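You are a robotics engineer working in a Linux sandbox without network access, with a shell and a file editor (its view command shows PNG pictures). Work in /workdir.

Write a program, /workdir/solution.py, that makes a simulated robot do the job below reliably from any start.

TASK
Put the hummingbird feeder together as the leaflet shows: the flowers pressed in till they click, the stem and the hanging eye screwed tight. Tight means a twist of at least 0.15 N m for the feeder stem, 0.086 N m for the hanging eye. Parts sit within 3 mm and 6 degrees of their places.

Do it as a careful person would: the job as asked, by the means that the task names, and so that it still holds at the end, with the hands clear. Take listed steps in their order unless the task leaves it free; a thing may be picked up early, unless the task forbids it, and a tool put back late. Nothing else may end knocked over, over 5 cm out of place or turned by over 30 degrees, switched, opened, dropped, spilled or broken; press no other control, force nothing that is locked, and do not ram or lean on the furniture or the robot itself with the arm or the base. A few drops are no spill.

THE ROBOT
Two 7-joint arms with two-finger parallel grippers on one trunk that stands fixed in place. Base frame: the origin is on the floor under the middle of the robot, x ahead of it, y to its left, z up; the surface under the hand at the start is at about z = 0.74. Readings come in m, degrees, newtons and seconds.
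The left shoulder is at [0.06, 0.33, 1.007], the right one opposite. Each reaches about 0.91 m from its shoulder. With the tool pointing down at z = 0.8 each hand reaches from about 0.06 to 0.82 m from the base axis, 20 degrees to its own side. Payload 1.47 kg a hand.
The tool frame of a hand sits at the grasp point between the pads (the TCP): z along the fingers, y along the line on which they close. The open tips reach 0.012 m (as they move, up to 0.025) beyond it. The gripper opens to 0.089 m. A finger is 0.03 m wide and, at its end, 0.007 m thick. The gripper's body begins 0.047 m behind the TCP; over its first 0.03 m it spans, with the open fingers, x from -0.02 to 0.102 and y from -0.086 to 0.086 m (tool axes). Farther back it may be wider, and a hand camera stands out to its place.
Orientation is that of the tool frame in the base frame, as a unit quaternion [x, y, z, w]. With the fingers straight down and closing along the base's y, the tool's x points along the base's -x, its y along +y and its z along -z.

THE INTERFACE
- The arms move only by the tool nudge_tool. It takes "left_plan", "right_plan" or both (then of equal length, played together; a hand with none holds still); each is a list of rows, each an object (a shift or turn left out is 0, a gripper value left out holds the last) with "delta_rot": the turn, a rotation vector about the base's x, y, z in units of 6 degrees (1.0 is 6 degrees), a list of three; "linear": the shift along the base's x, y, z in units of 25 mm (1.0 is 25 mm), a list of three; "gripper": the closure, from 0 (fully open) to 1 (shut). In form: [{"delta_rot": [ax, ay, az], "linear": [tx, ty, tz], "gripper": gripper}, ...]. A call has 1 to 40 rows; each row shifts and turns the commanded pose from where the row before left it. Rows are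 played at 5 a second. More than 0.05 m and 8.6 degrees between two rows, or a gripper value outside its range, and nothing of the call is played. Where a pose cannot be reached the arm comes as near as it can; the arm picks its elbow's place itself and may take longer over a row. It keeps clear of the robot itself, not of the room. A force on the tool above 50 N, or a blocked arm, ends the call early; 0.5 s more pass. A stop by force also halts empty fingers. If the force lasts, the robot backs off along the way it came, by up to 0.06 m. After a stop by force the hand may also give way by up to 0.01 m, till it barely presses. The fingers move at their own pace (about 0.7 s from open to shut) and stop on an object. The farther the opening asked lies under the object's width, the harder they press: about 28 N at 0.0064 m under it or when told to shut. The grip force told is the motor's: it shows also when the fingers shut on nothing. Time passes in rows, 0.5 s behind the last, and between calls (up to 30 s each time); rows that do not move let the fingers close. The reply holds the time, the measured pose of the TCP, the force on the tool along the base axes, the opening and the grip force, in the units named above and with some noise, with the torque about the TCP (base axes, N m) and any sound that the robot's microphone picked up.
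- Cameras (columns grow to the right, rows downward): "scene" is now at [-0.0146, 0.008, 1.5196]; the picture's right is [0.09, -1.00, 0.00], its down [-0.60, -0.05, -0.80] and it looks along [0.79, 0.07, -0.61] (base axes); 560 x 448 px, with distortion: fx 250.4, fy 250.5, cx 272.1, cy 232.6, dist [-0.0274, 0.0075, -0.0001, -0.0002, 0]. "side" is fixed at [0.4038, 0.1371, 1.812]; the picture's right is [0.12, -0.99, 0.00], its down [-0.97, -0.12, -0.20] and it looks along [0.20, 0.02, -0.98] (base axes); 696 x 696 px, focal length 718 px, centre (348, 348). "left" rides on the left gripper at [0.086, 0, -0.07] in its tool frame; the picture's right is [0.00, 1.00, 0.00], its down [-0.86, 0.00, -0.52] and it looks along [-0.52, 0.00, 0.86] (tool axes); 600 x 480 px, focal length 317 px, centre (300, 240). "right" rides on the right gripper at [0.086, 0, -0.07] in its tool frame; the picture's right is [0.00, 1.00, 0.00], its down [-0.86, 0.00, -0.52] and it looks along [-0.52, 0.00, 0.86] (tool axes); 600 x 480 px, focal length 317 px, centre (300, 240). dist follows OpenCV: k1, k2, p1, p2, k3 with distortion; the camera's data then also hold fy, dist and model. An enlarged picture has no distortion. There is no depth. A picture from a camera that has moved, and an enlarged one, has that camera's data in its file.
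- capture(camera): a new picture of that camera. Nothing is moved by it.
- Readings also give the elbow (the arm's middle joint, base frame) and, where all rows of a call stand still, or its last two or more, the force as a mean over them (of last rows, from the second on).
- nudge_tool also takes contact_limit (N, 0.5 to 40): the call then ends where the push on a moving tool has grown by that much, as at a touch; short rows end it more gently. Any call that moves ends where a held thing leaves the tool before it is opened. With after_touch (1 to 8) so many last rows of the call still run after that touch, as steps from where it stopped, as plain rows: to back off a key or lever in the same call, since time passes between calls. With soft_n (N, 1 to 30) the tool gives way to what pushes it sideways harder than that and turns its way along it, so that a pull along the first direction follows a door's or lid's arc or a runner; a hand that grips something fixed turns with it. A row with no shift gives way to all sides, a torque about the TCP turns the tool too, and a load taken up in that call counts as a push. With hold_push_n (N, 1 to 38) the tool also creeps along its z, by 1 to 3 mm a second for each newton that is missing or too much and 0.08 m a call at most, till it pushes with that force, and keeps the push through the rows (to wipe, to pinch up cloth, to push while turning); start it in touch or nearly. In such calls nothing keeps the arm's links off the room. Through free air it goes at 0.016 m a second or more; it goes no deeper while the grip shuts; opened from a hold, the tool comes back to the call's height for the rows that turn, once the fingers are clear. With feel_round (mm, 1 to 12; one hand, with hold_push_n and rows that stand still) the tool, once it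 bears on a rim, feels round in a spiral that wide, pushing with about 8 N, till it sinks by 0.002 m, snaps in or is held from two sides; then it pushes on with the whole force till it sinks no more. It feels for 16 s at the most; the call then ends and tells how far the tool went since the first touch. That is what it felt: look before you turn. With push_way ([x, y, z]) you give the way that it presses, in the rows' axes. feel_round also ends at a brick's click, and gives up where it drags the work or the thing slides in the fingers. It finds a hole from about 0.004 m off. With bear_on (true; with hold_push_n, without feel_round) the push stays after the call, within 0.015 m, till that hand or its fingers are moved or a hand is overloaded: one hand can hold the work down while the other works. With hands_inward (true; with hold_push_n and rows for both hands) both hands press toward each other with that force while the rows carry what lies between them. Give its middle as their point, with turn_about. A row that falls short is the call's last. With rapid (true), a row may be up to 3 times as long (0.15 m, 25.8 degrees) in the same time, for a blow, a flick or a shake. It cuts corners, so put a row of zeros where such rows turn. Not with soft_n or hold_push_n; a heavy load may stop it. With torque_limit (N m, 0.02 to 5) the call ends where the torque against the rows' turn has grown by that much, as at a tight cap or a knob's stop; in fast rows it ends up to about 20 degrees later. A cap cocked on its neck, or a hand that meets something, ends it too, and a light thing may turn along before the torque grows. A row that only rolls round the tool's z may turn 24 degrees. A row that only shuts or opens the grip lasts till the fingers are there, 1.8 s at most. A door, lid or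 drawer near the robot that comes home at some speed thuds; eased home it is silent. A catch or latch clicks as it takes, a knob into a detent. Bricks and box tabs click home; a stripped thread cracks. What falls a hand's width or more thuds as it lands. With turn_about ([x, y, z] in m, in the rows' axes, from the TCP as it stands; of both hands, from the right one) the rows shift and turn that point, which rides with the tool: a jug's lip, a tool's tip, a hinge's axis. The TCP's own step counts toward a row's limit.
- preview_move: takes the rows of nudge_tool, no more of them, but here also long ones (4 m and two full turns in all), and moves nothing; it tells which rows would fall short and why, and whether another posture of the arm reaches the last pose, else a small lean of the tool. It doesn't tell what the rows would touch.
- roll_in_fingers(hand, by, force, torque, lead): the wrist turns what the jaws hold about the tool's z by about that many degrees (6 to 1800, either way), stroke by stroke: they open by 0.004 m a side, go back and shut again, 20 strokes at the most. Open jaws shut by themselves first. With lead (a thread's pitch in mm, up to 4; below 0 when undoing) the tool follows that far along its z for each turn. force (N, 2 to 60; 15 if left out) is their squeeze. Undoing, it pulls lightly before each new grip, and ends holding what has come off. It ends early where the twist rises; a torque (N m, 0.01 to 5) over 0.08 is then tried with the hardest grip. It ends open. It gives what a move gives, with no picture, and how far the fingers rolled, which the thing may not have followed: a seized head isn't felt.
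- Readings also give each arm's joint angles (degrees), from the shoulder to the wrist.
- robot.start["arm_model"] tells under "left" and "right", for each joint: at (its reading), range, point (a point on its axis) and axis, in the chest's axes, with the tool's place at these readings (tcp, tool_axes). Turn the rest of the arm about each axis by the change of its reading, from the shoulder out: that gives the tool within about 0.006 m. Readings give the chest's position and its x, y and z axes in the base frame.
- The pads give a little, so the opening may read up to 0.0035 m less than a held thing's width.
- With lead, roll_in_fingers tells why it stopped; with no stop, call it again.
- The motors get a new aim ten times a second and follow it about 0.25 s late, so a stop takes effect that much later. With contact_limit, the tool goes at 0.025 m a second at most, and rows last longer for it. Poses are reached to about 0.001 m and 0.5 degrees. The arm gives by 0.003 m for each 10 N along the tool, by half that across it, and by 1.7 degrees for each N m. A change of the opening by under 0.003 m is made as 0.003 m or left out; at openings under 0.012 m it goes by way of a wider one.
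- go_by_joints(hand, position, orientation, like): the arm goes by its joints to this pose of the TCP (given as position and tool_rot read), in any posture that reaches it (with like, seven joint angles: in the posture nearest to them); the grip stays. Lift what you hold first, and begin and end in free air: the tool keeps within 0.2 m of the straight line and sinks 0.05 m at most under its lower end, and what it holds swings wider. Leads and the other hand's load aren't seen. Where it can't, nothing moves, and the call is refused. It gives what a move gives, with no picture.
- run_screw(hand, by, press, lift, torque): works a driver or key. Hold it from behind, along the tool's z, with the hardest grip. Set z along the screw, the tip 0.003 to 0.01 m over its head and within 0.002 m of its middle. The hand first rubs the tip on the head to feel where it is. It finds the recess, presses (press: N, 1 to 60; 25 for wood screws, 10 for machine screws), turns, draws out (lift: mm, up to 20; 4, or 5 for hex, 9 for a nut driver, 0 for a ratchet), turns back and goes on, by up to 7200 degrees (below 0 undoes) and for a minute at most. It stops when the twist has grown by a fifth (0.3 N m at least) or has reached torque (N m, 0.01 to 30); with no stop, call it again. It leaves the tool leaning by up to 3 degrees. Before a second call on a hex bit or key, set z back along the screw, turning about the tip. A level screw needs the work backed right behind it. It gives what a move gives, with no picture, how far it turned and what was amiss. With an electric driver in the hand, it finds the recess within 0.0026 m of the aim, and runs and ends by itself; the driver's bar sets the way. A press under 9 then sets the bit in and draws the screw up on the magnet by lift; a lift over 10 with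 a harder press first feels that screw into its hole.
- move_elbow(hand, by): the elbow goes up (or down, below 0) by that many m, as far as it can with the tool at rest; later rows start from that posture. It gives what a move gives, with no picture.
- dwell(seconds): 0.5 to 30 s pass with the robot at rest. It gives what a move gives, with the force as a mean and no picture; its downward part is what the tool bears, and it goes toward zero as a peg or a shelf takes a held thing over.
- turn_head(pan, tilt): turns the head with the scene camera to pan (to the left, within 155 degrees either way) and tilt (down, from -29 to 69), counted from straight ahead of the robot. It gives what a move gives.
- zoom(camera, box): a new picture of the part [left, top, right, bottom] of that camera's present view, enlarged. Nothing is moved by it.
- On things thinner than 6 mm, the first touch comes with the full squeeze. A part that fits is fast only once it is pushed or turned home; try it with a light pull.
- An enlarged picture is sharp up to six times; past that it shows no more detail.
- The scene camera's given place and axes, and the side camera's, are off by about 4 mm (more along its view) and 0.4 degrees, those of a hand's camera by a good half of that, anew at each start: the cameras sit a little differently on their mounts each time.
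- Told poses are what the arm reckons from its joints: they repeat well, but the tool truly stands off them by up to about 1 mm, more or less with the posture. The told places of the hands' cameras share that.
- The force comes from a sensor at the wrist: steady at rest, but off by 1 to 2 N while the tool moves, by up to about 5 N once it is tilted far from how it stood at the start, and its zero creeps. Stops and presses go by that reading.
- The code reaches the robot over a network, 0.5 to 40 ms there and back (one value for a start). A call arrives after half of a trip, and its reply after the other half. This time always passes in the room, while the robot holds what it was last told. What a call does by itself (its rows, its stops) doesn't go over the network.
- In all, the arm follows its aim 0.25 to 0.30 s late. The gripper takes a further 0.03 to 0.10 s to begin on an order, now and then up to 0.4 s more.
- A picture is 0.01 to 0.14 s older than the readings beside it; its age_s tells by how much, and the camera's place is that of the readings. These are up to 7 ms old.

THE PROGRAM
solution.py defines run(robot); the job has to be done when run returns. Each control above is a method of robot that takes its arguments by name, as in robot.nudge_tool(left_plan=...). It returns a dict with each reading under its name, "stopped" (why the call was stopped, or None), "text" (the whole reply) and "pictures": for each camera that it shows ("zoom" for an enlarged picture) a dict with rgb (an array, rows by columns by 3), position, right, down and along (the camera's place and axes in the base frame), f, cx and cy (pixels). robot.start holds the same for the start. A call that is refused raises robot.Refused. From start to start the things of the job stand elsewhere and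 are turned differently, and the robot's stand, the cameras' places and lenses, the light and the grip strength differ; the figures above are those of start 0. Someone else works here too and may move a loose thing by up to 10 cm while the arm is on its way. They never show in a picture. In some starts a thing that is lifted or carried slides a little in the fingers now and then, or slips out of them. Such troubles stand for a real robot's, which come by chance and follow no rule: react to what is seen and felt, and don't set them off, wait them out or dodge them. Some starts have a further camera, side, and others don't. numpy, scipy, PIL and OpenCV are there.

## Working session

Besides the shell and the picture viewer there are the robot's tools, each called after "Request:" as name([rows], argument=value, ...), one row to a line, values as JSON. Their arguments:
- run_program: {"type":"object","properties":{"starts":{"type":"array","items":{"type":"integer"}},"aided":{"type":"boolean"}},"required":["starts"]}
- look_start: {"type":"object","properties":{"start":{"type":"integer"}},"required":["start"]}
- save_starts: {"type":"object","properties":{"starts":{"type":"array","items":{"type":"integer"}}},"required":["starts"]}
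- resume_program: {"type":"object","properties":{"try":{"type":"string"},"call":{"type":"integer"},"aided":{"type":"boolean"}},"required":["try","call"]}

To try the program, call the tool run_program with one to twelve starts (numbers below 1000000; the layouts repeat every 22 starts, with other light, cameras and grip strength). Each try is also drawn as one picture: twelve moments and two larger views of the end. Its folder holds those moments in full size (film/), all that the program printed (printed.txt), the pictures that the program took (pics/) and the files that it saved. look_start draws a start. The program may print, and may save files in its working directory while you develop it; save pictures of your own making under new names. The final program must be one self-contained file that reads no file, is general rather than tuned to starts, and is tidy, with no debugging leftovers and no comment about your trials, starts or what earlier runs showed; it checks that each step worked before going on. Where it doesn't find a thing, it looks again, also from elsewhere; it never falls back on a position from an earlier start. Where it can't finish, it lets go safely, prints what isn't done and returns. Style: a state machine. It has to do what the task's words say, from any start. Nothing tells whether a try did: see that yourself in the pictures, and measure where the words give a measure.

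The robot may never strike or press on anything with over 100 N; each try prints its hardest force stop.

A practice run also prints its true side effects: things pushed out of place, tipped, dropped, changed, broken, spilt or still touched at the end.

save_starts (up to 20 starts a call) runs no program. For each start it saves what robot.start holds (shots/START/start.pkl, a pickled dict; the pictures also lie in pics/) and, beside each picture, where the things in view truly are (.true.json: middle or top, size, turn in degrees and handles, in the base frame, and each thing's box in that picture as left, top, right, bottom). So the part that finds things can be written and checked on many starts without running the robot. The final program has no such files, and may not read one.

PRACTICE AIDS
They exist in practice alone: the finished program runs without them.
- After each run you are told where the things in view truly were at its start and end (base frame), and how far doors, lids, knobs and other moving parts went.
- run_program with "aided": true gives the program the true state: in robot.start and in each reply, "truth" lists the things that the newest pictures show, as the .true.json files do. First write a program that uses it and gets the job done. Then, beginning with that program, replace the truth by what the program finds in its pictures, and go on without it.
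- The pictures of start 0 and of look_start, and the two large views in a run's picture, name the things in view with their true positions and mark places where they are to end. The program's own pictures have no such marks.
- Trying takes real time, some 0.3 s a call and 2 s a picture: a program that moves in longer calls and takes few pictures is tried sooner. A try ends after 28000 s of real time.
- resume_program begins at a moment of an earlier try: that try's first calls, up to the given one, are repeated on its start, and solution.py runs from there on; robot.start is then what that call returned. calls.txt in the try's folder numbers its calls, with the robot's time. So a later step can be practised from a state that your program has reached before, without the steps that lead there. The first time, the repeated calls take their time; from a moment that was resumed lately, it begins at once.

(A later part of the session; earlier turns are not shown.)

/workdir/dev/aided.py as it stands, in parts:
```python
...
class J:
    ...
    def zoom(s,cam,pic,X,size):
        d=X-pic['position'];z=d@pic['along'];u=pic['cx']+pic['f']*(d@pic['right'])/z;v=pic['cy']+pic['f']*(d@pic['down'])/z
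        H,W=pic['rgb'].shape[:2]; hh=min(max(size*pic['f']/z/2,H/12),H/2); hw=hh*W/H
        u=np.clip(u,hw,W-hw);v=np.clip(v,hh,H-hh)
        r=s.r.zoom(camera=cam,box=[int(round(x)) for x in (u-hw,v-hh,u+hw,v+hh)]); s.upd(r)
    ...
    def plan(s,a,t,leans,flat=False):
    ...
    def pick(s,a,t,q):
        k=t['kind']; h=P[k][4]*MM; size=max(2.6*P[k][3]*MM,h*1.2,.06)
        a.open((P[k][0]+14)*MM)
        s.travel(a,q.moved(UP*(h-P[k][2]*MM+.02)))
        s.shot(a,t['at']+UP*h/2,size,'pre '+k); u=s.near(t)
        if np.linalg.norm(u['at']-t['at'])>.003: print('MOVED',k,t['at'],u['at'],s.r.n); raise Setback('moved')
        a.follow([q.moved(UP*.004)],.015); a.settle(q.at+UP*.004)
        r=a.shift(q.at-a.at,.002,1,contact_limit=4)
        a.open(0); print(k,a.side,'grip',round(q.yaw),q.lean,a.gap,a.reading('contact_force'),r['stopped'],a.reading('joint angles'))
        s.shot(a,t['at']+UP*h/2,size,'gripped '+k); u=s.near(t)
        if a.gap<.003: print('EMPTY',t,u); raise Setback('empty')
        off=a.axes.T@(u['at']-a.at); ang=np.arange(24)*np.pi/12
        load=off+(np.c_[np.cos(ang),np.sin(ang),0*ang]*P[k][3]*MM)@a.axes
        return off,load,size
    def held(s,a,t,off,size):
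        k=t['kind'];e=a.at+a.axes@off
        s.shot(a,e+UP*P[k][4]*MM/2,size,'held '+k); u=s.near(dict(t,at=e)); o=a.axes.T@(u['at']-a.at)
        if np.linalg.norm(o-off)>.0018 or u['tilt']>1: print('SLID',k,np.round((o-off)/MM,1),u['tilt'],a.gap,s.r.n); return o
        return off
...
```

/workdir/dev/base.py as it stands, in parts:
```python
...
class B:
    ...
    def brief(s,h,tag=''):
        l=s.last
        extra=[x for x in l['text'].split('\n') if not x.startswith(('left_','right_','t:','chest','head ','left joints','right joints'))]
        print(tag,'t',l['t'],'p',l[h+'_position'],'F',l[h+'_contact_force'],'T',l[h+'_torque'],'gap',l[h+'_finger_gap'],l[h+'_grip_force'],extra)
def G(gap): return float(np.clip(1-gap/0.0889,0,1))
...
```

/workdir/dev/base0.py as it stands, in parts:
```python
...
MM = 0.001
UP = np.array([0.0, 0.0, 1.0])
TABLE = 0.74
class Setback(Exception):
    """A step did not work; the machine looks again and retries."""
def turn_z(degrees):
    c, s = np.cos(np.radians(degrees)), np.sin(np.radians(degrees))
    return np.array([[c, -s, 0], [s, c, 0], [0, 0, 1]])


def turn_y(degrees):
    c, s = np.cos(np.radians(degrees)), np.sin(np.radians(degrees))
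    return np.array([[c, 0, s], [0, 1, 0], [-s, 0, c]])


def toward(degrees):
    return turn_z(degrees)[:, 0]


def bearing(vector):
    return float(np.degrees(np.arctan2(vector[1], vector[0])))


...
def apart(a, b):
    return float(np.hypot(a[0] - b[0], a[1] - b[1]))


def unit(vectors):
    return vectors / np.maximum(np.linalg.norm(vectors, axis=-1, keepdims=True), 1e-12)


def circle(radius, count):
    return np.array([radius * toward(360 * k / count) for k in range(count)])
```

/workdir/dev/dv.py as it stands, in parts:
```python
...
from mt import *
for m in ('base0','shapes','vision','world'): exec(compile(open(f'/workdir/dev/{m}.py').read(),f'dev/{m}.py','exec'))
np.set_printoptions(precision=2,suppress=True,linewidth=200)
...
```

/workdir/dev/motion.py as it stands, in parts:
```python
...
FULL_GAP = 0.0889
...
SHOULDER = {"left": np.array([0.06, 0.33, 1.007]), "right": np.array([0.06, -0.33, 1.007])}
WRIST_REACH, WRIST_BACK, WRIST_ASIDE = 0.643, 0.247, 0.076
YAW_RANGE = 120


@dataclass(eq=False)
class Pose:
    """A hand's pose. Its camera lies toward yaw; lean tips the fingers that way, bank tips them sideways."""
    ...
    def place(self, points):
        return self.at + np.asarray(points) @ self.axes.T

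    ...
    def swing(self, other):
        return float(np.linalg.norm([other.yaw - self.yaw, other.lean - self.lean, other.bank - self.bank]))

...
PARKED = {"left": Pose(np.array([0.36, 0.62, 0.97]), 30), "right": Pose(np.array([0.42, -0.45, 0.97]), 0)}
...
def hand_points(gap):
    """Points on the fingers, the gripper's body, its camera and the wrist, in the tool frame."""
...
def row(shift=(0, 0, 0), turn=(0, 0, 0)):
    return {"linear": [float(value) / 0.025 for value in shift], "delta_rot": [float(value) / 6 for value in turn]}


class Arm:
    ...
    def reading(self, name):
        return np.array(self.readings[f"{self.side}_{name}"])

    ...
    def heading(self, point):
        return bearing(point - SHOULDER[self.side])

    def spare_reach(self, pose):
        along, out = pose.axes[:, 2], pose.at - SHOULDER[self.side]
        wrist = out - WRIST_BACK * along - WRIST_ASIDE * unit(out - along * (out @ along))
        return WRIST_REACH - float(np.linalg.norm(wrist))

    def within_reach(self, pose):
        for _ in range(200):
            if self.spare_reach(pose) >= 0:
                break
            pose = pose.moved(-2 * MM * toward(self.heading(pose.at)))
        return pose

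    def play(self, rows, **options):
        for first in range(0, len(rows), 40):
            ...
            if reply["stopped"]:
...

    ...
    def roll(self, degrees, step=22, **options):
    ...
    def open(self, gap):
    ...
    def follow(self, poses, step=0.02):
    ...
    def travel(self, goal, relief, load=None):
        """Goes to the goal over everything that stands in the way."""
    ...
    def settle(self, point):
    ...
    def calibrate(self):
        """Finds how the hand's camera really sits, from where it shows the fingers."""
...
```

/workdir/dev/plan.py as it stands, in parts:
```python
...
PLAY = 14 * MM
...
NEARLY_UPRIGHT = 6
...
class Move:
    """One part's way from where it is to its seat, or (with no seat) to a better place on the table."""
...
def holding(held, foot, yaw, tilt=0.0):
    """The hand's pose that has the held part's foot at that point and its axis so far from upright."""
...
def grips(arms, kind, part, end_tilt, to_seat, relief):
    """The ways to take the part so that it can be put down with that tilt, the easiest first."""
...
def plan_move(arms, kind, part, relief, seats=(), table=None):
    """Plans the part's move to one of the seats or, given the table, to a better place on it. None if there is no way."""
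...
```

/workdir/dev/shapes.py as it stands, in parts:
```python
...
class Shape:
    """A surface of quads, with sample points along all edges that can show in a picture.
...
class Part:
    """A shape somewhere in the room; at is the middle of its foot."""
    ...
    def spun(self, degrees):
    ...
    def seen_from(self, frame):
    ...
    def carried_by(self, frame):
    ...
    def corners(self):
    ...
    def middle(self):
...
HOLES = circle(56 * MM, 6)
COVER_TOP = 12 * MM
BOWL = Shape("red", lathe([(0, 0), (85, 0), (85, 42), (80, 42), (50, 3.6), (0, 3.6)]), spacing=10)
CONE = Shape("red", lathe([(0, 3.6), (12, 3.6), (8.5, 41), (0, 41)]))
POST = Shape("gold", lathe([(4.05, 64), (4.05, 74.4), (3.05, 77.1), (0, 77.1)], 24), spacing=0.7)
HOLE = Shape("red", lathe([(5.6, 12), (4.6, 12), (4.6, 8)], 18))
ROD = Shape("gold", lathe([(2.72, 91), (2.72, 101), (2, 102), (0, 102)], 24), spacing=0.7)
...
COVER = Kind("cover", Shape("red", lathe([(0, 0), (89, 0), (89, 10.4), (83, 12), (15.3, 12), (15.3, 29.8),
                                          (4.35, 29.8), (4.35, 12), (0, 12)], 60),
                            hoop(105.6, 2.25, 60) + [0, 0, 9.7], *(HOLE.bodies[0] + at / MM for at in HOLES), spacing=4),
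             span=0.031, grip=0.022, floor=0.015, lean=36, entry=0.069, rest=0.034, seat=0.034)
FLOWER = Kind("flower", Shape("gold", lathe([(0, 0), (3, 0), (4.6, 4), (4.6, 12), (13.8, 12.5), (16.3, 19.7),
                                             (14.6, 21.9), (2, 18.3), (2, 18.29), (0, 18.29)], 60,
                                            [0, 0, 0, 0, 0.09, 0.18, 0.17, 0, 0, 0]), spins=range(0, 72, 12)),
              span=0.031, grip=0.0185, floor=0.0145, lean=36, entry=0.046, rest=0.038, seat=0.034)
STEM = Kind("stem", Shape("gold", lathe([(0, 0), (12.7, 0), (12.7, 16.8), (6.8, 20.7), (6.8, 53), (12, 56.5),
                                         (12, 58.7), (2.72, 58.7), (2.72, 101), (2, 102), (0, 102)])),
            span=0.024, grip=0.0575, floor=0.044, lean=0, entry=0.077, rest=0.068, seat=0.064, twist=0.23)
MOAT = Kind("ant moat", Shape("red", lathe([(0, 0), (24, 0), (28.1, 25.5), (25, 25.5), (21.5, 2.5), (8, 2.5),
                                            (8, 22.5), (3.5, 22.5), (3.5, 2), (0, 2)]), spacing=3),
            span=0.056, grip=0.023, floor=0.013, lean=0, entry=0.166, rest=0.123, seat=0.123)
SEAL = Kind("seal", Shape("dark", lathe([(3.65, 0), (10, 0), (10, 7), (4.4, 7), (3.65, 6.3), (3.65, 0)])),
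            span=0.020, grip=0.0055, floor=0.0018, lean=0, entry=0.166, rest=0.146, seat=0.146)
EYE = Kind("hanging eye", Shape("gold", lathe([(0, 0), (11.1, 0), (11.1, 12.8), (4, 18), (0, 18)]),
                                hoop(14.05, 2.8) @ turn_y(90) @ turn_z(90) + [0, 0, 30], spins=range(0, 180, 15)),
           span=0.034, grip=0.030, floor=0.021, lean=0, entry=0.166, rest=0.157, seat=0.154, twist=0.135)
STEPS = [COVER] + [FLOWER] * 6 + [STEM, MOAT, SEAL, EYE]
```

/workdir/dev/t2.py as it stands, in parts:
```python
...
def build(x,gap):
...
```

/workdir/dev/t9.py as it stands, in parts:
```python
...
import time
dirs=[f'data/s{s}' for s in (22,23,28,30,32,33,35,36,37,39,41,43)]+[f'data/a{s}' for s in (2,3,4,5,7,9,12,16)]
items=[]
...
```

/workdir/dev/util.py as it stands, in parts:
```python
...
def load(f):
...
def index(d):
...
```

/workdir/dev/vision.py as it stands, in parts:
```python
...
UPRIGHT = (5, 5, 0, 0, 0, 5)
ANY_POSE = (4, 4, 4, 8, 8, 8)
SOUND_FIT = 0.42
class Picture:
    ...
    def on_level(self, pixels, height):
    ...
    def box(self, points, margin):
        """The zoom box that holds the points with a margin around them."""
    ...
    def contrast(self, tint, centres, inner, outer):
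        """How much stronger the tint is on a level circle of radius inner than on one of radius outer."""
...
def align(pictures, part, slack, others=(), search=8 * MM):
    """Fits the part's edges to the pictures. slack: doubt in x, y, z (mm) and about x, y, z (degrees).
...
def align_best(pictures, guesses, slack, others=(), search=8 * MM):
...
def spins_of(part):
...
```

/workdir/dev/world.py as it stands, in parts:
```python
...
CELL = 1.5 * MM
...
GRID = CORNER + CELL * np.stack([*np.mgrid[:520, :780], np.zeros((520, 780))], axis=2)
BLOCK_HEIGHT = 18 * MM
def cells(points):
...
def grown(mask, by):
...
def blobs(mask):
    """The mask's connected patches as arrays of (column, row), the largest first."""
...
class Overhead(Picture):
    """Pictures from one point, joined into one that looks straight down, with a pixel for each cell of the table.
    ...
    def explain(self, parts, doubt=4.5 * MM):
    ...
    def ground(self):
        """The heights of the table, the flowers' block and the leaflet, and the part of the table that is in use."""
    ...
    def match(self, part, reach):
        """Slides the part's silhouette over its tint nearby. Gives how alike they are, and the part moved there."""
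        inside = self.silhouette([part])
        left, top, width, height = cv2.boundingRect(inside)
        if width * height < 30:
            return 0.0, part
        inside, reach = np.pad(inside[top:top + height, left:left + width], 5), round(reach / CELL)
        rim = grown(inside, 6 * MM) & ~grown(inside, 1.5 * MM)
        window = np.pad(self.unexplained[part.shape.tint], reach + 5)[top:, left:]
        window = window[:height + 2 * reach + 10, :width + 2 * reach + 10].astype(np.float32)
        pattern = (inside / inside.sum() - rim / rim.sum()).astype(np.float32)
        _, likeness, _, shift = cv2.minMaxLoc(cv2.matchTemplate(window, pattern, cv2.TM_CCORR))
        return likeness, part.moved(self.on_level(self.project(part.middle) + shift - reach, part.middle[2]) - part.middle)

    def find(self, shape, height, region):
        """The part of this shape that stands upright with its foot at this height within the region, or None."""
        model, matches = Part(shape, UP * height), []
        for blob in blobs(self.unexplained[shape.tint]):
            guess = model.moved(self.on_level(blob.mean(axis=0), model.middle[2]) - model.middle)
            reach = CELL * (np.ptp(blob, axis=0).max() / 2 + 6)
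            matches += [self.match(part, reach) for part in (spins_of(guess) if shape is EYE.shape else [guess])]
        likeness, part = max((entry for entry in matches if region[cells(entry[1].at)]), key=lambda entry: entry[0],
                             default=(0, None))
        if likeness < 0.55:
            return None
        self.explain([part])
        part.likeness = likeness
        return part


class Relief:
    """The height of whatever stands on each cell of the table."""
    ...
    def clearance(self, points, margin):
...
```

```bash
cd /workdir; cat >> dev/world.py <<'E'

    def meets(self, picture, pixel, above):
        """Where the sight line through the pixel first comes down to that height above whatever stands there."""
        points = np.array([picture.on_level(pixel, TABLE + above + k * MM) for k in range(180, -1, -2)])
        return points[np.argmax(points[:, 2] <= self.heights[cells(points)] + above + MM)]


class Feeder:
    """The basin and the parts fitted to it, in a frame that turns with the cover."""

    def __init__(self, at):
        self.frame = Part(BOWL, at)
        self.fitted = []
        self.measured = False

    @property
    def at(self):
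        return self.frame.at

    @property
    def parts(self):
        return [replace(self.frame, shape=shape) for shape in (BOWL, CONE, POST)] + [
            part.carried_by(self.frame) for part in self.fitted]

    def part(self, kind):
        return next(part for part in self.parts if part.shape is kind.shape)

    def move_to(self, point):
        self.frame = replace(self.frame, at=np.r_[point[:2], TABLE])

    def filled(self):
        return np.array([any(apart(part.at, hole) < 10 * MM for part in self.fitted) for hole in HOLES])

    def seats(self, kind):
        places = HOLES[~self.filled()] if kind is FLOWER else np.zeros((1, 3))
        return [Part(kind.shape, place + UP * kind.seat).carried_by(self.frame) for place in places]

    def target(self, kind, seat):
        """What a part of this kind is aimed at."""
        if kind is FLOWER:
            return replace(seat, shape=HOLE)
        if kind in (COVER, STEM):
            return replace(self.frame, shape=POST)
        return replace(self.part(STEM), shape=STEM.shape if kind is MOAT else ROD)

    def measure_cover(self, picture, fingers):
        cover = Part(COVER.shape, self.at + UP * COVER.seat, self.frame.axes)
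        others = [fingers] + [part for part in self.parts[3:] if part.shape is not COVER.shape]
        cover, support = align([picture], cover, (8, 8, 0, 0, 0, 0), others, 18 * MM)
        if support < SOUND_FIT:
            raise Setback("the cover is not to be seen on the basin")

        def likeness(turn):
            holes = cover.spun(turn).place(HOLES + UP * COVER_TOP)
            seen = np.where(self.filled(), picture.contrast("gold", holes + UP * 8 * MM, 10 * MM, 21 * MM),
                            -picture.contrast("red", holes, 2.5 * MM, 7.5 * MM))
            return seen.sum() - abs(turn) / 200

        cover, _ = align([picture], cover.spun(max(range(-180, 180), key=likeness)), (2, 2, 0, 0, 0, 1), others, 3 * MM)
        self.frame = Part(BOWL, cover.at - UP * COVER.seat, cover.axes)


def orientations(shape):
    """Ways a part may lie, spread evenly."""
    for tilt in np.arange(0, 46 if shape is COVER.shape else 181, 22.5):
        for azimuth in np.linspace(0, 360, max(1, round(16 * np.sin(np.radians(tilt)))), endpoint=False):
            for spin in shape.spins[::3] if shape is EYE.shape else [0]:
                yield turn_z(azimuth) @ turn_y(tilt) @ turn_z(spin)


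def crossing(eyes, points):
    """The place nearest to the lines from the eyes through the points."""
    across = [np.eye(3) - np.outer(ray, ray) for ray in unit(np.array(points) - eyes)]
    return np.linalg.solve(sum(across), sum(matrix @ eye for matrix, eye in zip(across, eyes)))


def any_pose(pictures, shape, spot, known):
    """Finds a part near the spot, however it lies, in pictures from two places. Gives the part and its support."""
    views, guesses = [Overhead([picture]) for picture in pictures], []
    for view in views:
        view.explain(known, 3 * MM)
    for axes in orientations(shape):
        part = Part(shape, spot - axes @ shape.middle, axes)
        for reach in (45 * MM, 9 * MM):
            likeness, moved = zip(*(view.match(part, reach) for view in views))
            part = part.moved(crossing([view.eye for view in views], [one.middle for one in moved]) - part.middle)
        if abs(part.middle[2] - spot[2]) < 0.06:
            guesses.append((np.mean(likeness), part))
    fits = []
    for _, guess in sorted(guesses, key=lambda entry: -entry[0])[:10]:
        part, _ = align_best(pictures, spins_of(guess)[::2] if shape is FLOWER.shape else [guess], ANY_POSE, known, 5 * MM)
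        fits.append(align(pictures, part, ANY_POSE, known, 2 * MM))
    return max(fits, key=lambda fit: fit[1], default=(None, 0.0))
E
cat >> dev/plan.py <<'E'


def viewpoints(arms, spot, distance, relief, asides=(0.0,)):
    """An arm, and poses side by side from which its camera sees the spot from that distance."""
    found = []
    for arm in arms:
        for turn in range(-90, 91, 30):
            for lean in range(0, 61, 10):
                pose = Pose(spot, arm.heading(spot) + turn, lean)
                poses = [pose.moved(-pose.axes @ (CAMERA + distance * SIGHT + [0, aside, 0])) for aside in asides]
                if all(arm.spare_reach(one) > 5 * MM and
                       relief.clearance(one.place(hand_points(FULL_GAP)), 15 * MM) > 11 * MM for one in poses):
                    hidden = sum(relief.clearance(np.linspace(spot, one.place(CAMERA), 30)[2:], 3 * MM) < 0 for one in poses)
                    found.append((lean + abs(turn) / 10 + 30 * hidden + 20 * apart(spot, SHOULDER[arm.side]), arm, poses))
    if not found:
        raise Setback("no hand can look at that place")
    return min(found, key=lambda entry: entry[0])[1:]


def better_place(at, table, relief, avoid=None):
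    """Where the feeder could be slid to: in easy reach of the left hand and clear of other things, above all of avoid."""
    low, tall = (cv2.distanceTransform(free.astype(np.uint8), cv2.DIST_L2, 5) * CELL
                 for free in (table & (relief.heights < TABLE + MM), relief.heights < TABLE + COVER.seat - 5 * MM))
    room = np.minimum(low - 0.085, tall - 0.11)

    def cost(spot):
        way = room[cells(np.linspace(at, spot, 20))]
        if way.min() < min(way[0] - 2 * MM, 6 * MM):
            return np.inf
        crowding = 0 if avoid is None else max(0, 0.19 - apart(spot, avoid))
        return (apart(spot, at) + 10 * max(0, apart(spot, SHOULDER["left"]) - 0.61) + 5 * crowding
                - 3 * min(way[-1], 0.04))

    return min([at, *(at + shift for k in range(2, 17) for shift in circle(0.01 * k, 36))], key=cost)
E
python - <<'E'
s=open('/workdir/dev/motion.py').read()
s=s.replace('''YAW_RANGE = 120
''','''YAW_RANGE = 120
CAMERA, SIGHT = np.array([0.086, 0, -0.07]), np.array([-0.52, 0, 0.86])
''')
s+='''

class Head:
    """The scene camera, turned to the table. offset corrects where it is told to be."""

    PATCHES = [np.array([(x, y, TABLE) for x in (0.47, 1.02) for y in span]) for span in ((-0.34, 0.2), (0.1, 0.64))]

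    def __init__(self, robot):
        self.robot, self.offset = robot, np.zeros(3)
        robot.turn_head(pan=8, tilt=48)
        self.first_view = Picture(robot.capture(camera="scene")["pictures"]["scene"])

    def look(self):
        replies = [self.robot.zoom(camera="scene", box=self.first_view.box(patch, 0.02)) for patch in self.PATCHES]
        return Overhead([Picture(reply["pictures"]["zoom"], self.offset) for reply in replies])
'''
open('/workdir/dev/motion.py','w').write(s)
s=open('/workdir/dev/shapes.py').read()
s=s.replace('BOWL = Shape("red"','BOWL = Shape("clear"')
open('/workdir/dev/shapes.py','w').write(s)
E
cat > dev/job.py <<'E'


# ---------------------------------------------------------------- The job

class State(Enum):
    SURVEY = auto()
    LOCATE = auto()
    CHOOSE = auto()
    SEARCH = auto()
    STUDY = auto()
    DRAW = auto()
    APPROACH = auto()
    GRIP = auto()
    SET_DOWN = auto()
    AIM = auto()
    INSERT = auto()
    PRESS = auto()
    SCREW = auto()
    RELEASE = auto()
    CHECK = auto()
    RECOVER = auto()
    DONE = auto()
    STUCK = auto()


SETBACKS_PER_STEP = 10
STATES_PER_STEP = 160
FEEDER_RANGE = 0.655
LOOKOUTS = [np.array([x, y, TABLE]) for x in (0.62, 0.84) for y in (0.1, -0.15, 0.38)]
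PECKS = ([np.zeros(3)], [np.zeros(3), *circle(1.6 * MM, 6)], [np.zeros(3), *circle(1.6 * MM, 6), *circle(3.2 * MM, 11)])
GIVE = 0.3 * MM
SLIDE = (2, 2, 2, 1.5, 1.5, 1.5)


class Job:
    """The state machine. Each state is the method of its name and returns the next state."""

    def __init__(self, robot):
        readings = dict(robot.start)
        self.robot, self.head = robot, Head(robot)
        self.arms = [Arm(robot, readings, side) for side in ("left", "right")]
        self.ground, self.table = np.full(GRID.shape[:2], TABLE + 0.11, np.float32), None
        self.feeder, self.loose, self.strays, self.suspect, self.lookouts = None, [], [], None, []
        self.move = self.held = self.gripped = self.hindered = None
        self.aims, self.clicked, self.drawn = 0, False, False

    def run(self):
        state, step, states, setbacks = State.SURVEY, 0, 0, 0
        while state not in (State.DONE, State.STUCK):
            if len(STEPS) - len(self.steps_left) > step:
                step, states, setbacks = step + 1, 0, 0
            states += 1
            note(state.name)  #D
            try:
                state = getattr(self, state.name.lower())()
            except (Setback, self.robot.Refused) as trouble:
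                print(f"Setback in {state.name}: {trouble}")
                state, setbacks = State.RECOVER, setbacks + 1
            if setbacks > SETBACKS_PER_STEP or states > STATES_PER_STEP:
                state = State.STUCK
        if state is State.STUCK:
            self.let_go()
        print("Not done: " + ", ".join(kind.name for kind in self.steps_left) if self.steps_left
              else "The feeder is assembled.")

    # ------------------------------------------------------------ What is known

    @property
    def steps_left(self):
        return STEPS[len(self.feeder.fitted) if self.feeder else 0:]

    @property
    def kind(self):
        return self.steps_left[0]

    @property
    def things(self):
        return self.loose + (self.feeder.parts if self.feeder else [])

    def relief(self, without=None):
        return Relief(self.ground, [part for part in self.things if part is not without])

    def loose_of(self, kind):
        return [part for part in self.loose if part.shape is kind.shape]

    def missing(self, kind):
        return self.steps_left.count(kind) - len(self.loose_of(kind))

    def take_stock(self, view):
        """Notes the loose parts that stand upright in the view, and patches that may be the next part, fallen over."""
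        view.explain(self.things, 7.5 * MM)
        on_block = np.abs(self.ground - TABLE - BLOCK_HEIGHT) < MM
        for kind in (COVER, MOAT, FLOWER, STEM, EYE, SEAL):
            height, region = (TABLE + BLOCK_HEIGHT - COVER_TOP, on_block) if kind is FLOWER else (TABLE, self.table)
            for _ in range(self.missing(kind)):
                part = view.find(kind.shape, height, region)
                if part and self.suspect is not None and apart(part.middle, self.suspect) < 0.03:
                    self.strays.append(part.middle)
                elif part:
                    self.loose.append(part)
        if self.steps_left:
            shape, relief = self.kind.shape, self.relief()
            least = 0.2 * np.prod(np.sort(np.ptp(shape.corners, axis=0))[:2]) / CELL ** 2
            spots = [relief.meets(view, blob.mean(axis=0), 12 * MM) for blob in blobs(view.unexplained[shape.tint])
                     if len(blob) > least]
            self.strays += [spot for spot in spots if grown(self.table, -15 * MM)[cells(spot)]][:4]
        note('stock', [(NAME[p.shape], p.at, round(p.likeness, 2) if hasattr(p, 'likeness') else 0) for p in self.loose], self.strays)  #D

    def sight_feeder(self, view):
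        """Looks for the feeder in the view; where it is not as known, it has to be measured anew."""
        if self.feeder and self.feeder.fitted:
            seen = view.find(COVER.shape, TABLE + COVER.seat, self.table)
        else:
            seen = view.find(CONE, TABLE, self.table)
        if seen and not self.feeder:
            self.feeder = Feeder(seen.at)
        elif seen and apart(seen.at, self.feeder.at) > 6 * MM:
            self.feeder.move_to(seen.at)
            self.feeder.measured = False
        return seen and seen.at

    def measure_feeder(self, arm):
        feeder = self.feeder
        if feeder.fitted:
            feeder.measure_cover(arm.look(feeder.part(COVER).corners, 10 * MM), arm.fingers)
        else:
            for shape, margin in ((CONE, 22 * MM), (POST, 6 * MM)):
                part = replace(feeder.frame, shape=shape)
                part, support = align([arm.look(part.corners, margin)], part, (8, 8, 0, 0, 0, 0), [arm.fingers], margin)
                note('basin', part.at, support)  #D
                if support < SOUND_FIT:
                    raise Setback("the basin's post is not where it was")
                feeder.move_to(part.at)
        feeder.measured = True
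        note('feeder', feeder.at, feeder.frame.yaw, versus(feeder.frame, 'basin'))  #D

    def sense_held(self, picture):
        """Measures how the part sits in the fingers now."""
        pose, fingers = self.move.arm.pose, [self.move.arm.fingers]
        was = self.held.carried_by(pose)
        part, support = align([picture], was, (1.5, 1.5, 0, 0, 0, 0), fingers, 6 * MM)
        note('held', (part.at - was.at) @ pose.axes / MM, support)  #D
        if support < SOUND_FIT or apart(part.at, was.at) > 0.8 * MM:
            part, support = align([picture], was, SLIDE, fingers, 8 * MM)
            if support < SOUND_FIT:
                pivot = self.held.place(UP * self.move.kind.grip)
                swung = [Part(was.shape, pivot + turn_y(angle) @ (self.held.at - pivot), turn_y(angle) @ self.held.axes)
                         for angle in range(-90, 91, 10)]
                part, support = align_best([picture], [one.carried_by(pose) for one in swung], ANY_POSE, fingers)
            if support < SOUND_FIT:
                raise Setback(f"the {self.move.kind.name} is not to be seen in the fingers")
            part = part.moved(pose.axes @ self.gripped)
            note('slid', (part.at - was.at) @ pose.axes / MM, part.axes[:, 2] @ pose.axes - was.axes[:, 2] @ pose.axes, support)  #D
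        self.held = part.seen_from(pose)
        note('held is', versus(part, self.move.kind.name))  #D

    def is_holding(self):
        return self.held is not None and self.move.arm.gap > 3 * MM

    # ------------------------------------------------------------ Moving

    def park(self, but=None):
        for arm in self.arms:
            if arm is not but and np.linalg.norm(arm.at - PARKED[arm.side].at) > 10 * MM:
                arm.travel(PARKED[arm.side], self.relief())

    def go(self, arm, pose, gap):
        """Brings an empty hand to the pose, with the other one out of the way."""
        self.park(but=arm)
        if abs(arm.gap - gap) > 3 * MM:
            arm.open(gap)
        if np.linalg.norm(arm.at - pose.at) < 15 * MM and arm.pose.swing(pose) < 20:
            arm.follow([pose])
        else:
            arm.travel(pose, self.relief())
        if arm.camera_offset is None:
            arm.calibrate()
            arm.open(gap)

    def close_on(self, move):
        """Lowers the open hand from where it hovers and shuts it on the part."""
        arm, kind = move.arm, move.kind
        arm.settle(np.r_[move.grip.at[:2], arm.at[2]])
        for limit in (4, 7):
            if arm.at[2] > move.grip.at[2] + 2 * MM:
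                arm.shift(UP * (move.grip.at[2] - arm.at[2]), 4 * MM, 1, contact_limit=limit)
        if arm.at[2] > move.grip.at[2] + 3 * MM:
            raise Setback(f"the fingers met something on their way to the {kind.name}")
        arm.settle(move.grip.at)
        arm.open(kind.span - 2.5 * MM if kind is SEAL else 0)
        note('gap', arm.gap, arm.reading('grip_force'), arm.reading('contact_force'))  #D
        if not (3 * MM if kind is EYE else kind.span - 7 * MM) < arm.gap < kind.span + 3 * MM:
            raise Setback(f"the fingers did not shut on the {kind.name}")

    def open_and_rise(self):
        arm, kind = self.move.arm, self.move.kind
        self.held = None
        arm.open(max(arm.gap, kind.span) + 8 * MM)
        rise = np.ptp(kind.shape.corners[:, 2]) - kind.floor + 20 * MM
        arm.follow([arm.within_reach(arm.pose.moved(UP * rise))], 0.015)

    def push_down(self, force):
        """Bears down on the feeder. The arm sags outward under the load, so the hand draws inward meanwhile."""
        arm = self.move.arm
        inward = -toward(arm.heading(arm.at)) * force * 0.125 * MM
        return arm.play([row(inward / 8)] * 8, hold_push_n=force, push_way=[0, 0, -1])

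    def ease_off(self, force):
        arm = self.move.arm
        arm.shift(force * (UP * GIVE + toward(arm.heading(arm.at)) * 0.125 * MM))

    def let_go(self):
        """Puts down whatever is held, right where it is, and takes the hands away."""
        try:
            if self.is_holding():
                self.move.arm.shift(UP * (TABLE - self.move.arm.at[2]), 4 * MM, contact_limit=4)
            if self.move:
                self.open_and_rise()
            self.park()
        except (Setback, self.robot.Refused) as trouble:
            print(f"The hands could not withdraw fully: {trouble}")

    # ------------------------------------------------------------ States: finding and choosing

    def survey(self):
        self.park()
        view = self.head.look()
        self.ground, self.table = view.ground()
        self.loose, self.strays, self.lookouts, self.move = [], [], list(LOOKOUTS), None
        self.sighted = self.sight_feeder(view)
        self.take_stock(view)
        if not self.feeder:
            return State.SEARCH
        return State.LOCATE if self.sighted is not None and not self.feeder.measured else State.CHOOSE

    def locate(self):
        """Measures the feeder from close by, which also tells how far off the head camera is."""
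        top = max(part.corners[:, 2].max() for part in self.feeder.parts)
        arm, poses = viewpoints(self.arms[:1], np.r_[self.feeder.at[:2], top], 0.135, self.relief())
        self.go(arm, poses[0], FULL_GAP)
        self.measure_feeder(arm)
        if self.sighted is not None:
            self.head.offset[:2] += (self.feeder.at - self.sighted)[:2]
        note('head offset', self.head.offset)  #D
        return State.SURVEY

    def choose(self):
        if not self.steps_left:
            return State.DONE
        kind = self.kind
        if self.missing(kind) and self.strays:
            return State.STUDY
        if not self.loose_of(kind):
            return State.SEARCH
        if self.feeder.fitted and apart(self.feeder.at, SHOULDER["left"]) > FEEDER_RANGE and not self.drawn:
            return State.DRAW
        parts = sorted(self.loose_of(kind), key=lambda part: apart(part.at, SHOULDER["left"]) - part.tilt)
        for part in parts:
            relief = self.relief(without=part)
            self.move = (plan_move(self.arms, kind, part, relief, seats=self.feeder.seats(kind))
                         or plan_move(self.arms, kind, part, relief, table=self.table))
            if self.move:
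                note('move', kind.name, self.move.arm.side, self.move.grip, self.move.goal, bool(self.move.seat))  #D
                return State.APPROACH
        if self.feeder.fitted and apart(parts[0].middle, self.feeder.at) < 0.17:
            self.hindered = parts[0].middle
            return State.DRAW
        self.suspect = parts[0].middle
        raise Setback(f"there is no way to take the {kind.name}")

    def search(self):
        """Looks over the table with the hand cameras for what the head camera does not show."""
        if not self.lookouts:
            raise Setback(f"the {self.kind.name if self.feeder else 'basin'} is nowhere to be seen")
        arm, poses = viewpoints(self.arms, self.lookouts.pop(0), 0.3, self.relief())
        self.go(arm, poses[0], FULL_GAP)
        view = Overhead([arm.look(GRID[::40, ::40].reshape(-1, 3), 0)])
        if not self.feeder:
            self.sight_feeder(view)
            return State.LOCATE if self.feeder else State.SEARCH
        self.take_stock(view)
        return State.CHOOSE

    def study(self):
        """Finds out from two viewpoints whether a stray patch is the next part, and how it lies."""
        kind, spot, pictures = self.kind, self.strays.pop(0), []
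        arm, poses = viewpoints(self.arms, spot, 0.28 if kind is COVER else 0.18, self.relief(), (-0.045, 0.045))
        for pose in poses:
            self.go(arm, pose, FULL_GAP)
            pictures.append(arm.look(spot[None], np.ptp(kind.shape.corners, axis=0).max() / 2 + 0.045))
        part, support = any_pose(pictures, kind.shape, spot, self.things)
        note('study', spot, support, part and (part.at, part.tilt, bearing(part.axes[:, 2]), versus(part, kind.name)))  #D
        if support >= SOUND_FIT:
            self.loose.append(part)
        self.suspect = None
        return State.CHOOSE

    def draw(self):
        """Slides the feeder to where the left hand reaches it better, or away from a part that it hinders."""
        kind = next(kind for kind in (MOAT, STEM, COVER) if kind not in self.steps_left)
        part, avoid = self.feeder.part(kind), self.hindered
        self.drawn, self.hindered = True, None
        shift = better_place(self.feeder.at, self.table, Relief(self.ground, self.loose), avoid) - self.feeder.at
        relief = Relief(self.ground, [thing for thing in self.things if thing.shape is not kind.shape])
        ways = grips(self.arms[:1], kind, part, 0, False, relief)
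        note('draw', shift)  #D
        if not ways or not shift.any():
            return State.CHOOSE
        arm, grip = ways[0]
        self.move = Move(kind, arm, part, grip, grip.moved(shift))
        self.go(arm, self.move.hover, kind.span + PLAY)
        self.close_on(self.move)
        self.feeder.measured = False
        arm.follow([self.move.goal], 6 * MM)
        self.feeder.move_to(self.feeder.at + shift)
        self.open_and_rise()
        self.measure_feeder(arm)
        return State.SURVEY

    # ------------------------------------------------------------ States: taking and carrying

    def approach(self):
        move, part, kind = self.move, self.move.part, self.move.kind
        self.go(move.arm, move.hover, kind.span + PLAY)
        picture = move.arm.look(part.corners, 14 * MM)
        guesses = spins_of(part) if part.tilt < NEARLY_UPRIGHT else [part]
        seen, support = align_best([picture], guesses, UPRIGHT, [move.arm.fingers], 12 * MM)
        note('look', (seen.middle - part.middle) / MM, support, versus(seen, kind.name))  #D
        if support < SOUND_FIT:
            self.suspect = part.middle
            raise Setback(f"the {kind.name} is not as it was seen")
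        self.loose[self.loose.index(part)] = move.part = seen
        turned = kind is EYE and abs(seen.axes[:, 0] @ part.axes[:, 1]) > 0.07
        if turned or apart(seen.middle, part.middle) > 2 * MM:
            return State.CHOOSE
        move.grip = move.grip.moved(seen.middle - part.middle)
        return State.GRIP

    def grip(self):
        move, arm, kind = self.move, self.move.arm, self.move.kind
        self.close_on(move)
        pose, part = arm.pose, move.part
        part = part.moved(pose.axes[:, 1] * (pose.axes[:, 1] @ (pose.at - part.place(UP * kind.grip))))
        if kind is SEAL:
            squeeze = np.eye(3) - np.outer(*[pose.axes[:, 1] @ part.axes] * 2) * (1 - arm.gap / kind.span)
            part = replace(part, shape=Shape("dark", kind.shape.bodies[0] @ squeeze))
        picture = arm.look(part.corners, 8 * MM)
        guesses = spins_of(part) if kind is FLOWER else [part]
        part, support = align_best([picture], guesses, (2, 2, 0, 0, 0, 5), [arm.fingers], 5 * MM)
        note('gripped', part.seen_from(pose).at / MM, support, versus(part, kind.name))  #D
        if support < SOUND_FIT:
            raise Setback(f"the {kind.name} is not between the fingers")
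        self.gripped = (part.middle - align([picture], part, SLIDE, [arm.fingers], 2 * MM)[0].middle) @ pose.axes
        note('bias', self.gripped / MM)  #D
        self.held, self.aims, self.clicked = part.seen_from(pose), 0, False
        self.loose.remove(move.part)
        if move.seat and apart(part.at, move.seat.at) < 4 * MM and part.at[2] < TABLE + kind.rest + 3 * MM:
            return self.fastening()
        arm.follow([pose.moved(UP * 20 * MM)], 0.01)
        return State.AIM if move.seat else State.SET_DOWN

    def set_down(self):
        move, arm = self.move, self.move.arm
        planned = move.part.seen_from(move.grip).carried_by(move.goal)
        arm.travel(arm.within_reach(move.goal.moved(UP * 20 * MM)), self.relief(), self.held)
        if planned.tilt < NEARLY_UPRIGHT and move.goal is not move.grip:
            self.sense_held(arm.look(self.held.carried_by(arm.pose).corners, 12 * MM))
            arm.follow([holding(self.held, planned.at + UP * 10 * MM, move.goal.yaw)])
        above = self.held.carried_by(arm.pose).corners[:, 2].min() - planned.corners[:, 2].min()
        arm.shift(-UP * (above + 4 * MM), 2 * MM, contact_limit=2.5)
        note('set down', (self.held.carried_by(arm.pose).at - planned.at) / MM)  #D
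        self.loose.append(planned)
        self.open_and_rise()
        return State.SURVEY

    def aim(self):
        """Holds the part just short of its seat, and measures both in one picture."""
        move, arm, kind = self.move, self.move.arm, self.move.kind
        if self.aims == len(PECKS):
            raise Setback(f"the {kind.name} does not go in")
        back = 0 if kind is COVER else (kind.span / 2 + 2 * MM) * toward(move.goal.yaw)
        foot = np.r_[move.seat.at[:2], TABLE + max(kind.entry + 14 * MM, 0.09 * (kind is COVER))] - back
        arm.travel(arm.within_reach(holding(self.held, foot, move.goal.yaw)), self.relief(), self.held)
        target = self.feeder.target(kind, move.seat)
        picture = arm.look(np.vstack([self.held.carried_by(arm.pose).corners, target.corners]), 10 * MM)
        self.sense_held(picture)
        if kind is not COVER:
            others = [arm.fingers, self.held.carried_by(arm.pose)]
            seen, support = align([picture], target, (5, 5, 0, 0, 0, 0), others, 8 * MM)
            note('target', (seen.at - target.at) / MM, support)  #D
            if support < SOUND_FIT:
                raise Setback(f"the place for the {kind.name} is not where it was")
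            move.seat = move.seat.moved(seen.at - target.at)
            self.feeder.move_to(self.feeder.at + seen.at - target.at)
        self.aims += 1
        return State.INSERT

    # ------------------------------------------------------------ States: fitting

    def insert(self):
        move, arm, kind = self.move, self.move.arm, self.move.kind
        for aside in PECKS[self.aims - 1]:
            above = holding(self.held, np.r_[move.seat.at[:2], TABLE + kind.entry + 4 * MM] + aside, move.goal.yaw)
            arm.follow([replace(above, at=np.r_[above.at[:2], arm.at[2]]), above], 0.01)
            arm.settle(above.at)
            rest = above.at[2] - 4 * MM - kind.entry + kind.rest
            for limit in (3, 6):
                reply = arm.shift(UP * (rest - 6 * MM - arm.at[2]), 2.5 * MM, contact_limit=limit)
                self.clicked |= "snap" in reply.get("heard", "")
                note('down', aside / MM, (arm.at[2] - rest) / MM, arm.reading('contact_force'), bool(reply['stopped']), reply.get('heard'))  #D
                if not self.is_holding() or not (reply["stopped"] or self.clicked):
                    raise Setback(f"the {kind.name} met nothing where the feeder should be")
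                if arm.at[2] < rest + 3 * MM:
                    return self.fastening()
            arm.shift(UP * (above.at[2] - arm.at[2]), 5 * MM)
        return State.AIM

    def fastening(self):
        self.held, kind = None, self.move.kind
        return State.SCREW if kind.twist else State.PRESS if kind is FLOWER else State.RELEASE

    def press(self):
        for force in (18, 26, 36):
            if not self.clicked:
                self.clicked = "snap" in self.push_down(force).get("heard", "")
                note('press', force, self.clicked, self.move.arm.reading('contact_force'), self.move.arm.at)  #D
                self.ease_off(force)
        return State.RELEASE

    def screw(self):
        """Turns the part down in half turns, then tightens it while bearing down so that the basin cannot follow."""
        arm, kind = self.move.arm, self.move.kind
        axis, end, turned = arm.at, arm.heading(arm.at) - 90, 0.0
        while turned < 2400:
            if arm.pose.yaw < end + 30:
                arm.open(kind.span + PLAY)
                arm.roll(180)
                arm.settle(axis - UP * min(turned / 360 * 1.5 * MM, kind.rest - kind.seat))
                arm.open(0)
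            yaw = arm.pose.yaw
            arm.play([row()] * 3, hold_push_n=3)
            stopped = arm.roll(end - yaw, 15, hold_push_n=3, torque_limit=0.065)["stopped"]
            note('stroke', turned + yaw - arm.pose.yaw, arm.at, arm.reading('contact_force'), arm.reading('torque'), bool(stopped))  #D
            if stopped and self.tighten():
                return State.RELEASE
            turned += max(yaw - arm.pose.yaw, 30)
        raise Setback(f"the {kind.name} does not get tight")

    def tighten(self):
        arm, twists = self.move.arm, []
        self.push_down(16)
        while len(twists) < 14 and not (twists and twists[-1] >= self.move.kind.twist):
            arm.play([row(turn=-3 * UP), row(), row()])
            twists.append(float(arm.reading("torque")[2]))
        note('twists', twists, arm.reading('contact_force'))  #D
        self.ease_off(16)
        return twists[-1] >= self.move.kind.twist

    def release(self):
        self.open_and_rise()
        return State.CHECK

    def check(self):
        """Counts the part as fitted only when it is seen in its seat."""
        move, arm, kind = self.move, self.move.arm, self.move.kind
        seat = min(self.feeder.seats(kind), key=lambda one: apart(one.at, move.seat.at)).seen_from(self.feeder.frame)
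        self.feeder.fitted.append(seat)
        try:
            self.measure_feeder(arm)
            part = self.feeder.target(kind, None) if kind is COVER else seat.carried_by(self.feeder.frame)
            picture = arm.look(part.corners, 8 * MM)
            seen, support = align_best([picture], spins_of(part), (0.5, 0.5, 2, 0, 0, 5), [arm.fingers], 5 * MM)
            note('check', (seen.at - part.at) / MM, support)  #D
            if support < SOUND_FIT or np.linalg.norm(seen.at - part.at) > (4.5 if self.clicked else 2.8) * MM:
                raise Setback(f"the {kind.name} is not in its seat")
        except Setback:
            self.feeder.fitted.remove(seat)
            raise
        self.drawn = False
        return State.SURVEY

    def recover(self):
        """Brings a held part back to where it was taken, or else frees the hand, and starts the step afresh."""
        if self.feeder:
            self.feeder.measured = False
        if self.is_holding():
            self.move.goal, self.move.seat = self.move.grip, None
            return State.SET_DOWN
        if self.move:
            self.open_and_rise()
        return State.SURVEY


def run(robot):
    Job(robot).run()
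E
cat > dev/hooks.py <<'E'


import pickle, sys, time, traceback
np.set_printoptions(precision=4,suppress=True,linewidth=250)
NAME={k.shape:k.name for k in STEPS}
class Logged:
    me=None
    def __init__(s, robot):
        s._r = robot; s.start = dict(robot.start); s.Refused = robot.Refused; s.log = []; s.n = 0; s.truth=[]; s.t=0; s.tag=None; Logged.me=s
    def __getattr__(s, name):
        def f(**k):
            fr = sys._getframe(1); st = []
            while fr and len(st) < 8: st.append(fr.f_code.co_name); fr = fr.f_back
            r = getattr(s._r, name)(**k); s.n += 1; s.t=r.get('t',s.t)
            if r.get('truth'): s.truth=r['truth']
            e = {a: b for a, b in r.items() if a != 'pictures'}
            e.update(call=name, args=k, stack=st, n=s.n, tag=s.tag)
            s.log.append(e)
            return r
        return f
    def save(s): pickle.dump(s.log, open('log.pkl', 'wb'))
def fmt(x):
    if isinstance(x,(float,np.floating)): return f'{x:.3f}' if abs(x)<2 else f'{x:.1f}'
    if isinstance(x,np.ndarray): return '['+' '.join(f'{v:.4f}' if .4<np.abs(x).max()<1.1 and x.size==3 and .7<x[2]<1.1 else f'{v:.2f}' if np.abs(x).max()>.1 else f'{v:.3f}' for v in x.ravel())+']'
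    if isinstance(x,Pose): return f'<{fmt(x.at)} y{x.yaw:.0f} l{x.lean:.0f}>'
    if isinstance(x,(list,tuple)): return '('+' '.join(fmt(v) for v in x)+')'
    return str(x)
def note(*a):
    L=Logged.me
    if len(a)==1 and a[0].isupper(): L.tag=a[0]; print(f'{a[0]} n={L.n} t={L.t:.0f}')
    else: print('    ',*[fmt(x) for x in a])
def versus(part,name):
    ts=[t for t in Logged.me.truth if t['name'].endswith(name.split()[-1])]
    if not ts: return ''
    c=part.corners; mid=(c.min(0)+c.max(0))/2
    t=min(ts,key=lambda t:apart(t['centre'],mid)); ref=part.at if part.tilt<4 else mid
    return f"vs[{(ref[0]-t['centre'][0])*1e3:.1f} {(ref[1]-t['centre'][1])*1e3:.1f} {(c[:,2].min()-t['foot_top_z'][0])*1e3:.1f} tilt {part.tilt:.0f}/{t['tilt']}]"
def experiment(r): Job(r).run()
def run(robot):
    r=Logged(robot)
    try: experiment(r)
    except Exception: print(traceback.format_exc())
    finally: r.save()
    print(' '*2500)
E
cat > dev/build.sh <<'E'
#!/bin/bash
# build.sh dev [extra.py] | final
cd /workdir/dev
if [ "$1" = final ]; then cat base0.py shapes.py vision.py world.py motion.py plan.py job.py | grep -v '#D$' > ../solution.py
else cat base0.py shapes.py vision.py world.py motion.py plan.py job.py hooks.py $2 > ../solution.py; fi
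python -c "compile(open('/workdir/solution.py').read(),'s','exec')" && wc -l ../solution.py
E
chmod +x dev/build.sh; sed -i 's/        part.likeness = likeness$/        part.likeness = likeness  #D/' dev/world.py; dev/build.sh dev
sed -i "s/('base0','shapes','vision','world')/('base0','shapes','vision','world','motion','plan')/" dev/dv.py
cat > dev/t11.py <<'E'
from dv import *
import time
class FakeArm(Arm):
    def __init__(s,side): s.side=side
    def can_follow(s,poses): return True
arms=[FakeArm('left'),FakeArm('right')]
dirs=[f'data/s{s}' for s in (22,23,28,30,32,33,35,36,37,39,41,43)]+[f'data/a{s}' for s in (2,3,4,5,7,9,12,16)]
for d in dirs:
    I=index(d); t0=time.time()
    V=Overhead([Picture(load(e['file'])) for e in I[1:3]]); ground,table=V.ground()
    fd=Feeder(V.find(CONE,TABLE,table).at); loose=[]
    for k in (COVER,MOAT,*[FLOWER]*6,STEM,EYE,SEAL): loose.append(V.find(k.shape,TABLE+.006*(k is FLOWER),table))
    out=f'{d} {apart(fd.at,SHOULDER["left"]):.3f}'
    for k in STEPS:
        if fd.fitted and apart(fd.at,SHOULDER['left'])>.655:
            p=better_place(fd.at,table,Relief(ground,loose)); out+=f' draw{(p-fd.at)[:2]}'; fd.move_to(p)
        part=min((p for p in loose if p.shape is k.shape),key=lambda p:apart(p.at,SHOULDER['left'])); loose.remove(part)
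        R=Relief(ground,loose+fd.parts)
        for hop in range(3):
            m=plan_move(arms,k,part,R,seats=fd.seats(k)) or plan_move(arms,k,part,R,table=table)
            if m is None: out+=f' NO {k.name}'; break
            out+=f" {k.name.split()[-1][:3]}:{m.arm.side[0]}{m.grip.lean}"+('' if m.seat else '>')
            if m.seat: break
            part=part.seen_from(m.grip).carried_by(m.goal); out+=f'{part.at[:2]}'
        fd.fitted.append((m.seat if m and m.seat else fd.seats(k)[0]).seen_from(fd.frame))
    print(out,'%.0fs'%(time.time()-t0))
E
python dev/t11.py
```

```text
1502 ../solution.py
data/s22 0.625 cov:l0 flo:l0 flo:l0 flo:r0 flo:l0 flo:l0 NO flower ste:l24>[0.74 0.29] ste:l0 moa:r28>[0.57 0.32] moa:l0 sea:r16>[0.55 0.27] sea:l0 eye:r16>[0.55 0.27] eye:l0 4s
data/s23 0.613 cov:l0 flo:l0 flo:l0 flo:l0 flo:l0 flo:l4 NO flower ste:r24>[0.55 0.32] ste:l0 NO ant moat sea:r0>[ 0.55 -0.15] sea:l0 eye:r28>[ 0.55 -0.15] eye:l0 4s
data/s28 0.622 cov:l0 flo:l0 flo:l0 flo:l0 flo:l0 flo:l0 NO flower ste:r28>[0.55 0.32] ste:l0 NO ant moat sea:r0>[0.53 0.06] sea:l0 eye:r0>[0.53 0.06] eye:l0 4s
data/s30 0.635 cov:l0 flo:l0 flo:l0 flo:r4 flo:l4 NO flower NO flower ste:l24>[0.74 0.32] ste:l0 NO ant moat sea:r0>[0.55 0.02] sea:l0 eye:r24>[0.55 0.02] eye:l0 4s
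data/s32 0.680 cov:l0 draw[-0.07  0.01] flo:l0 flo:l0 flo:l0 flo:l0 flo:r4 NO flower ste:l24>[0.74 0.36] ste:l0 NO ant moat sea:r4>[ 0.55 -0.15] sea:l0 eye:r12>[ 0.55 -0.15] eye:l0 4s
data/s33 0.654 cov:l0 flo:l0 flo:l0 flo:l0 flo:l4 NO flower NO flower ste:l36>[0.74 0.34] ste:l0 NO ant moat sea:r0>[0.55 0.06] sea:l0 eye:r32>[0.57 0.29] eye:l0 4s
data/s35 0.630 cov:l0 flo:l0 flo:l0 flo:l0 flo:r4 NO flower NO flower ste:l12>[0.74 0.34] ste:l0 moa:l20>[0.74 0.36] moa:l0 sea:r0>[0.55 0.02] sea:l0 eye:r16>[0.55 0.02] eye:l0 4s
data/s36 0.610 cov:l0 flo:l0 flo:l0 flo:r0 NO flower NO flower NO flower ste:r24>[0.55 0.29] ste:l0 NO ant moat sea:r0>[ 0.53 -0.04] sea:l0 eye:r12>[ 0.53 -0.04] eye:l0 4s
data/s37 0.640 cov:l0 flo:l0 flo:l0 flo:l0 NO flower NO flower NO flower ste:l24>[0.74 0.34] ste:l0 moa:l16>[0.74 0.36] moa:l0 sea:r0>[0.55 0.04] sea:l0 eye:r24>[0.55 0.04] eye:l0 4s
data/s39 0.634 cov:l0 flo:l0 flo:l0 flo:l0 flo:r0 NO flower NO flower ste:l36>[0.74 0.32] ste:l0 moa:r28>[0.57 0.32] moa:l0 sea:r0>[0.55 0.02] sea:l0 NO hanging eye 5s
data/s41 0.678 cov:l0 draw[-0.07  0.02] flo:r0 flo:l0 flo:l0 flo:l0 flo:l0 NO flower NO stem moa:r48>[0.59 0.36] moa:l0 sea:r28>[0.57 0.32] sea:l0 NO hanging eye 6s
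data/s43 0.669 cov:l0 draw[-0.06  0.01] flo:l0 flo:l0 flo:l0 flo:l0 flo:l0 NO flower ste:l28>[0.74 0.36] ste:l0 NO ant moat sea:r0>[0.53 0.06] sea:l0 eye:r12>[0.53 0.06] eye:l0 5s
data/a2 0.672 cov:l0 draw[-0.07  0.  ] flo:l0 flo:l0 flo:r0 NO flower NO flower NO flower ste:r20>[0.55 0.02] ste:l0 NO ant moat sea:r0>[0.55 0.02] sea:l0 eye:r12>[0.55 0.02] eye:l0 5s
data/a3 0.664 cov:l0 draw[-0.05  0.03] flo:l0 flo:l0 flo:l0 flo:l0 flo:l4 NO flower ste:l20>[0.74 0.38] ste:l0 NO ant moat sea:r4>[0.55 0.06] sea:l0 eye:r4>[ 0.55 -0.15] eye:l0 4s
data/a4 0.661 cov:l0 draw[-0.06  0.  ] flo:r0 flo:l0 flo:l0 flo:r4 NO flower NO flower ste:l16>[0.74 0.32] ste:l0 NO ant moat sea:r0>[ 0.53 -0.12] sea:l0 eye:r12>[ 0.53 -0.12] eye:l0 4s
data/a5 0.685 cov:l0 draw[-0.08  0.  ] flo:l0 flo:l0 flo:r0 flo:l0 NO flower NO flower ste:l40>[0.74 0.29] ste:l0 moa:r32>[0.57 0.34] moa:l0 sea:r0>[ 0.53 -0.08] sea:l0 eye:r0>[ 0.53 -0.08] eye:l0 4s
data/a7 0.657 cov:l0 draw[-0.04  0.02] flo:l0 flo:l0 flo:l0 flo:l4 flo:r4 NO flower ste:l36>[0.74 0.34] ste:l0 NO ant moat sea:r0>[0.55 0.02] sea:l0 eye:r52>[0.57 0.34] eye:l0 4s
data/a9 0.658 cov:l0 draw[-0.04  0.02] flo:l0 flo:l0 flo:l0 flo:l0 flo:l4 NO flower ste:l20>[0.74 0.34] ste:l0 moa:r28>[0.55 0.34] moa:l0 sea:r0>[0.53 0.  ] sea:l0 eye:r4>[0.53 0.  ] eye:l0 4s
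data/a12 0.639 cov:l0 flo:l0 flo:l0 flo:r0 flo:l0 flo:l0 NO flower ste:l4>[0.7  0.32] ste:l0 moa:r24>[0.57 0.29] moa:l0 NO seal eye:l12>[0.57 0.29] eye:l0 6s
data/a16 0.670 cov:l0 draw[-0.06  0.03] flo:l0 flo:r0 flo:r0 flo:l0 flo:l0 NO flower ste:l0 moa:l20>[0.74 0.34] moa:l0 sea:r36>[0.55 0.32] sea:l0 eye:r0>[0.53 0.04] eye:l0 4s
```

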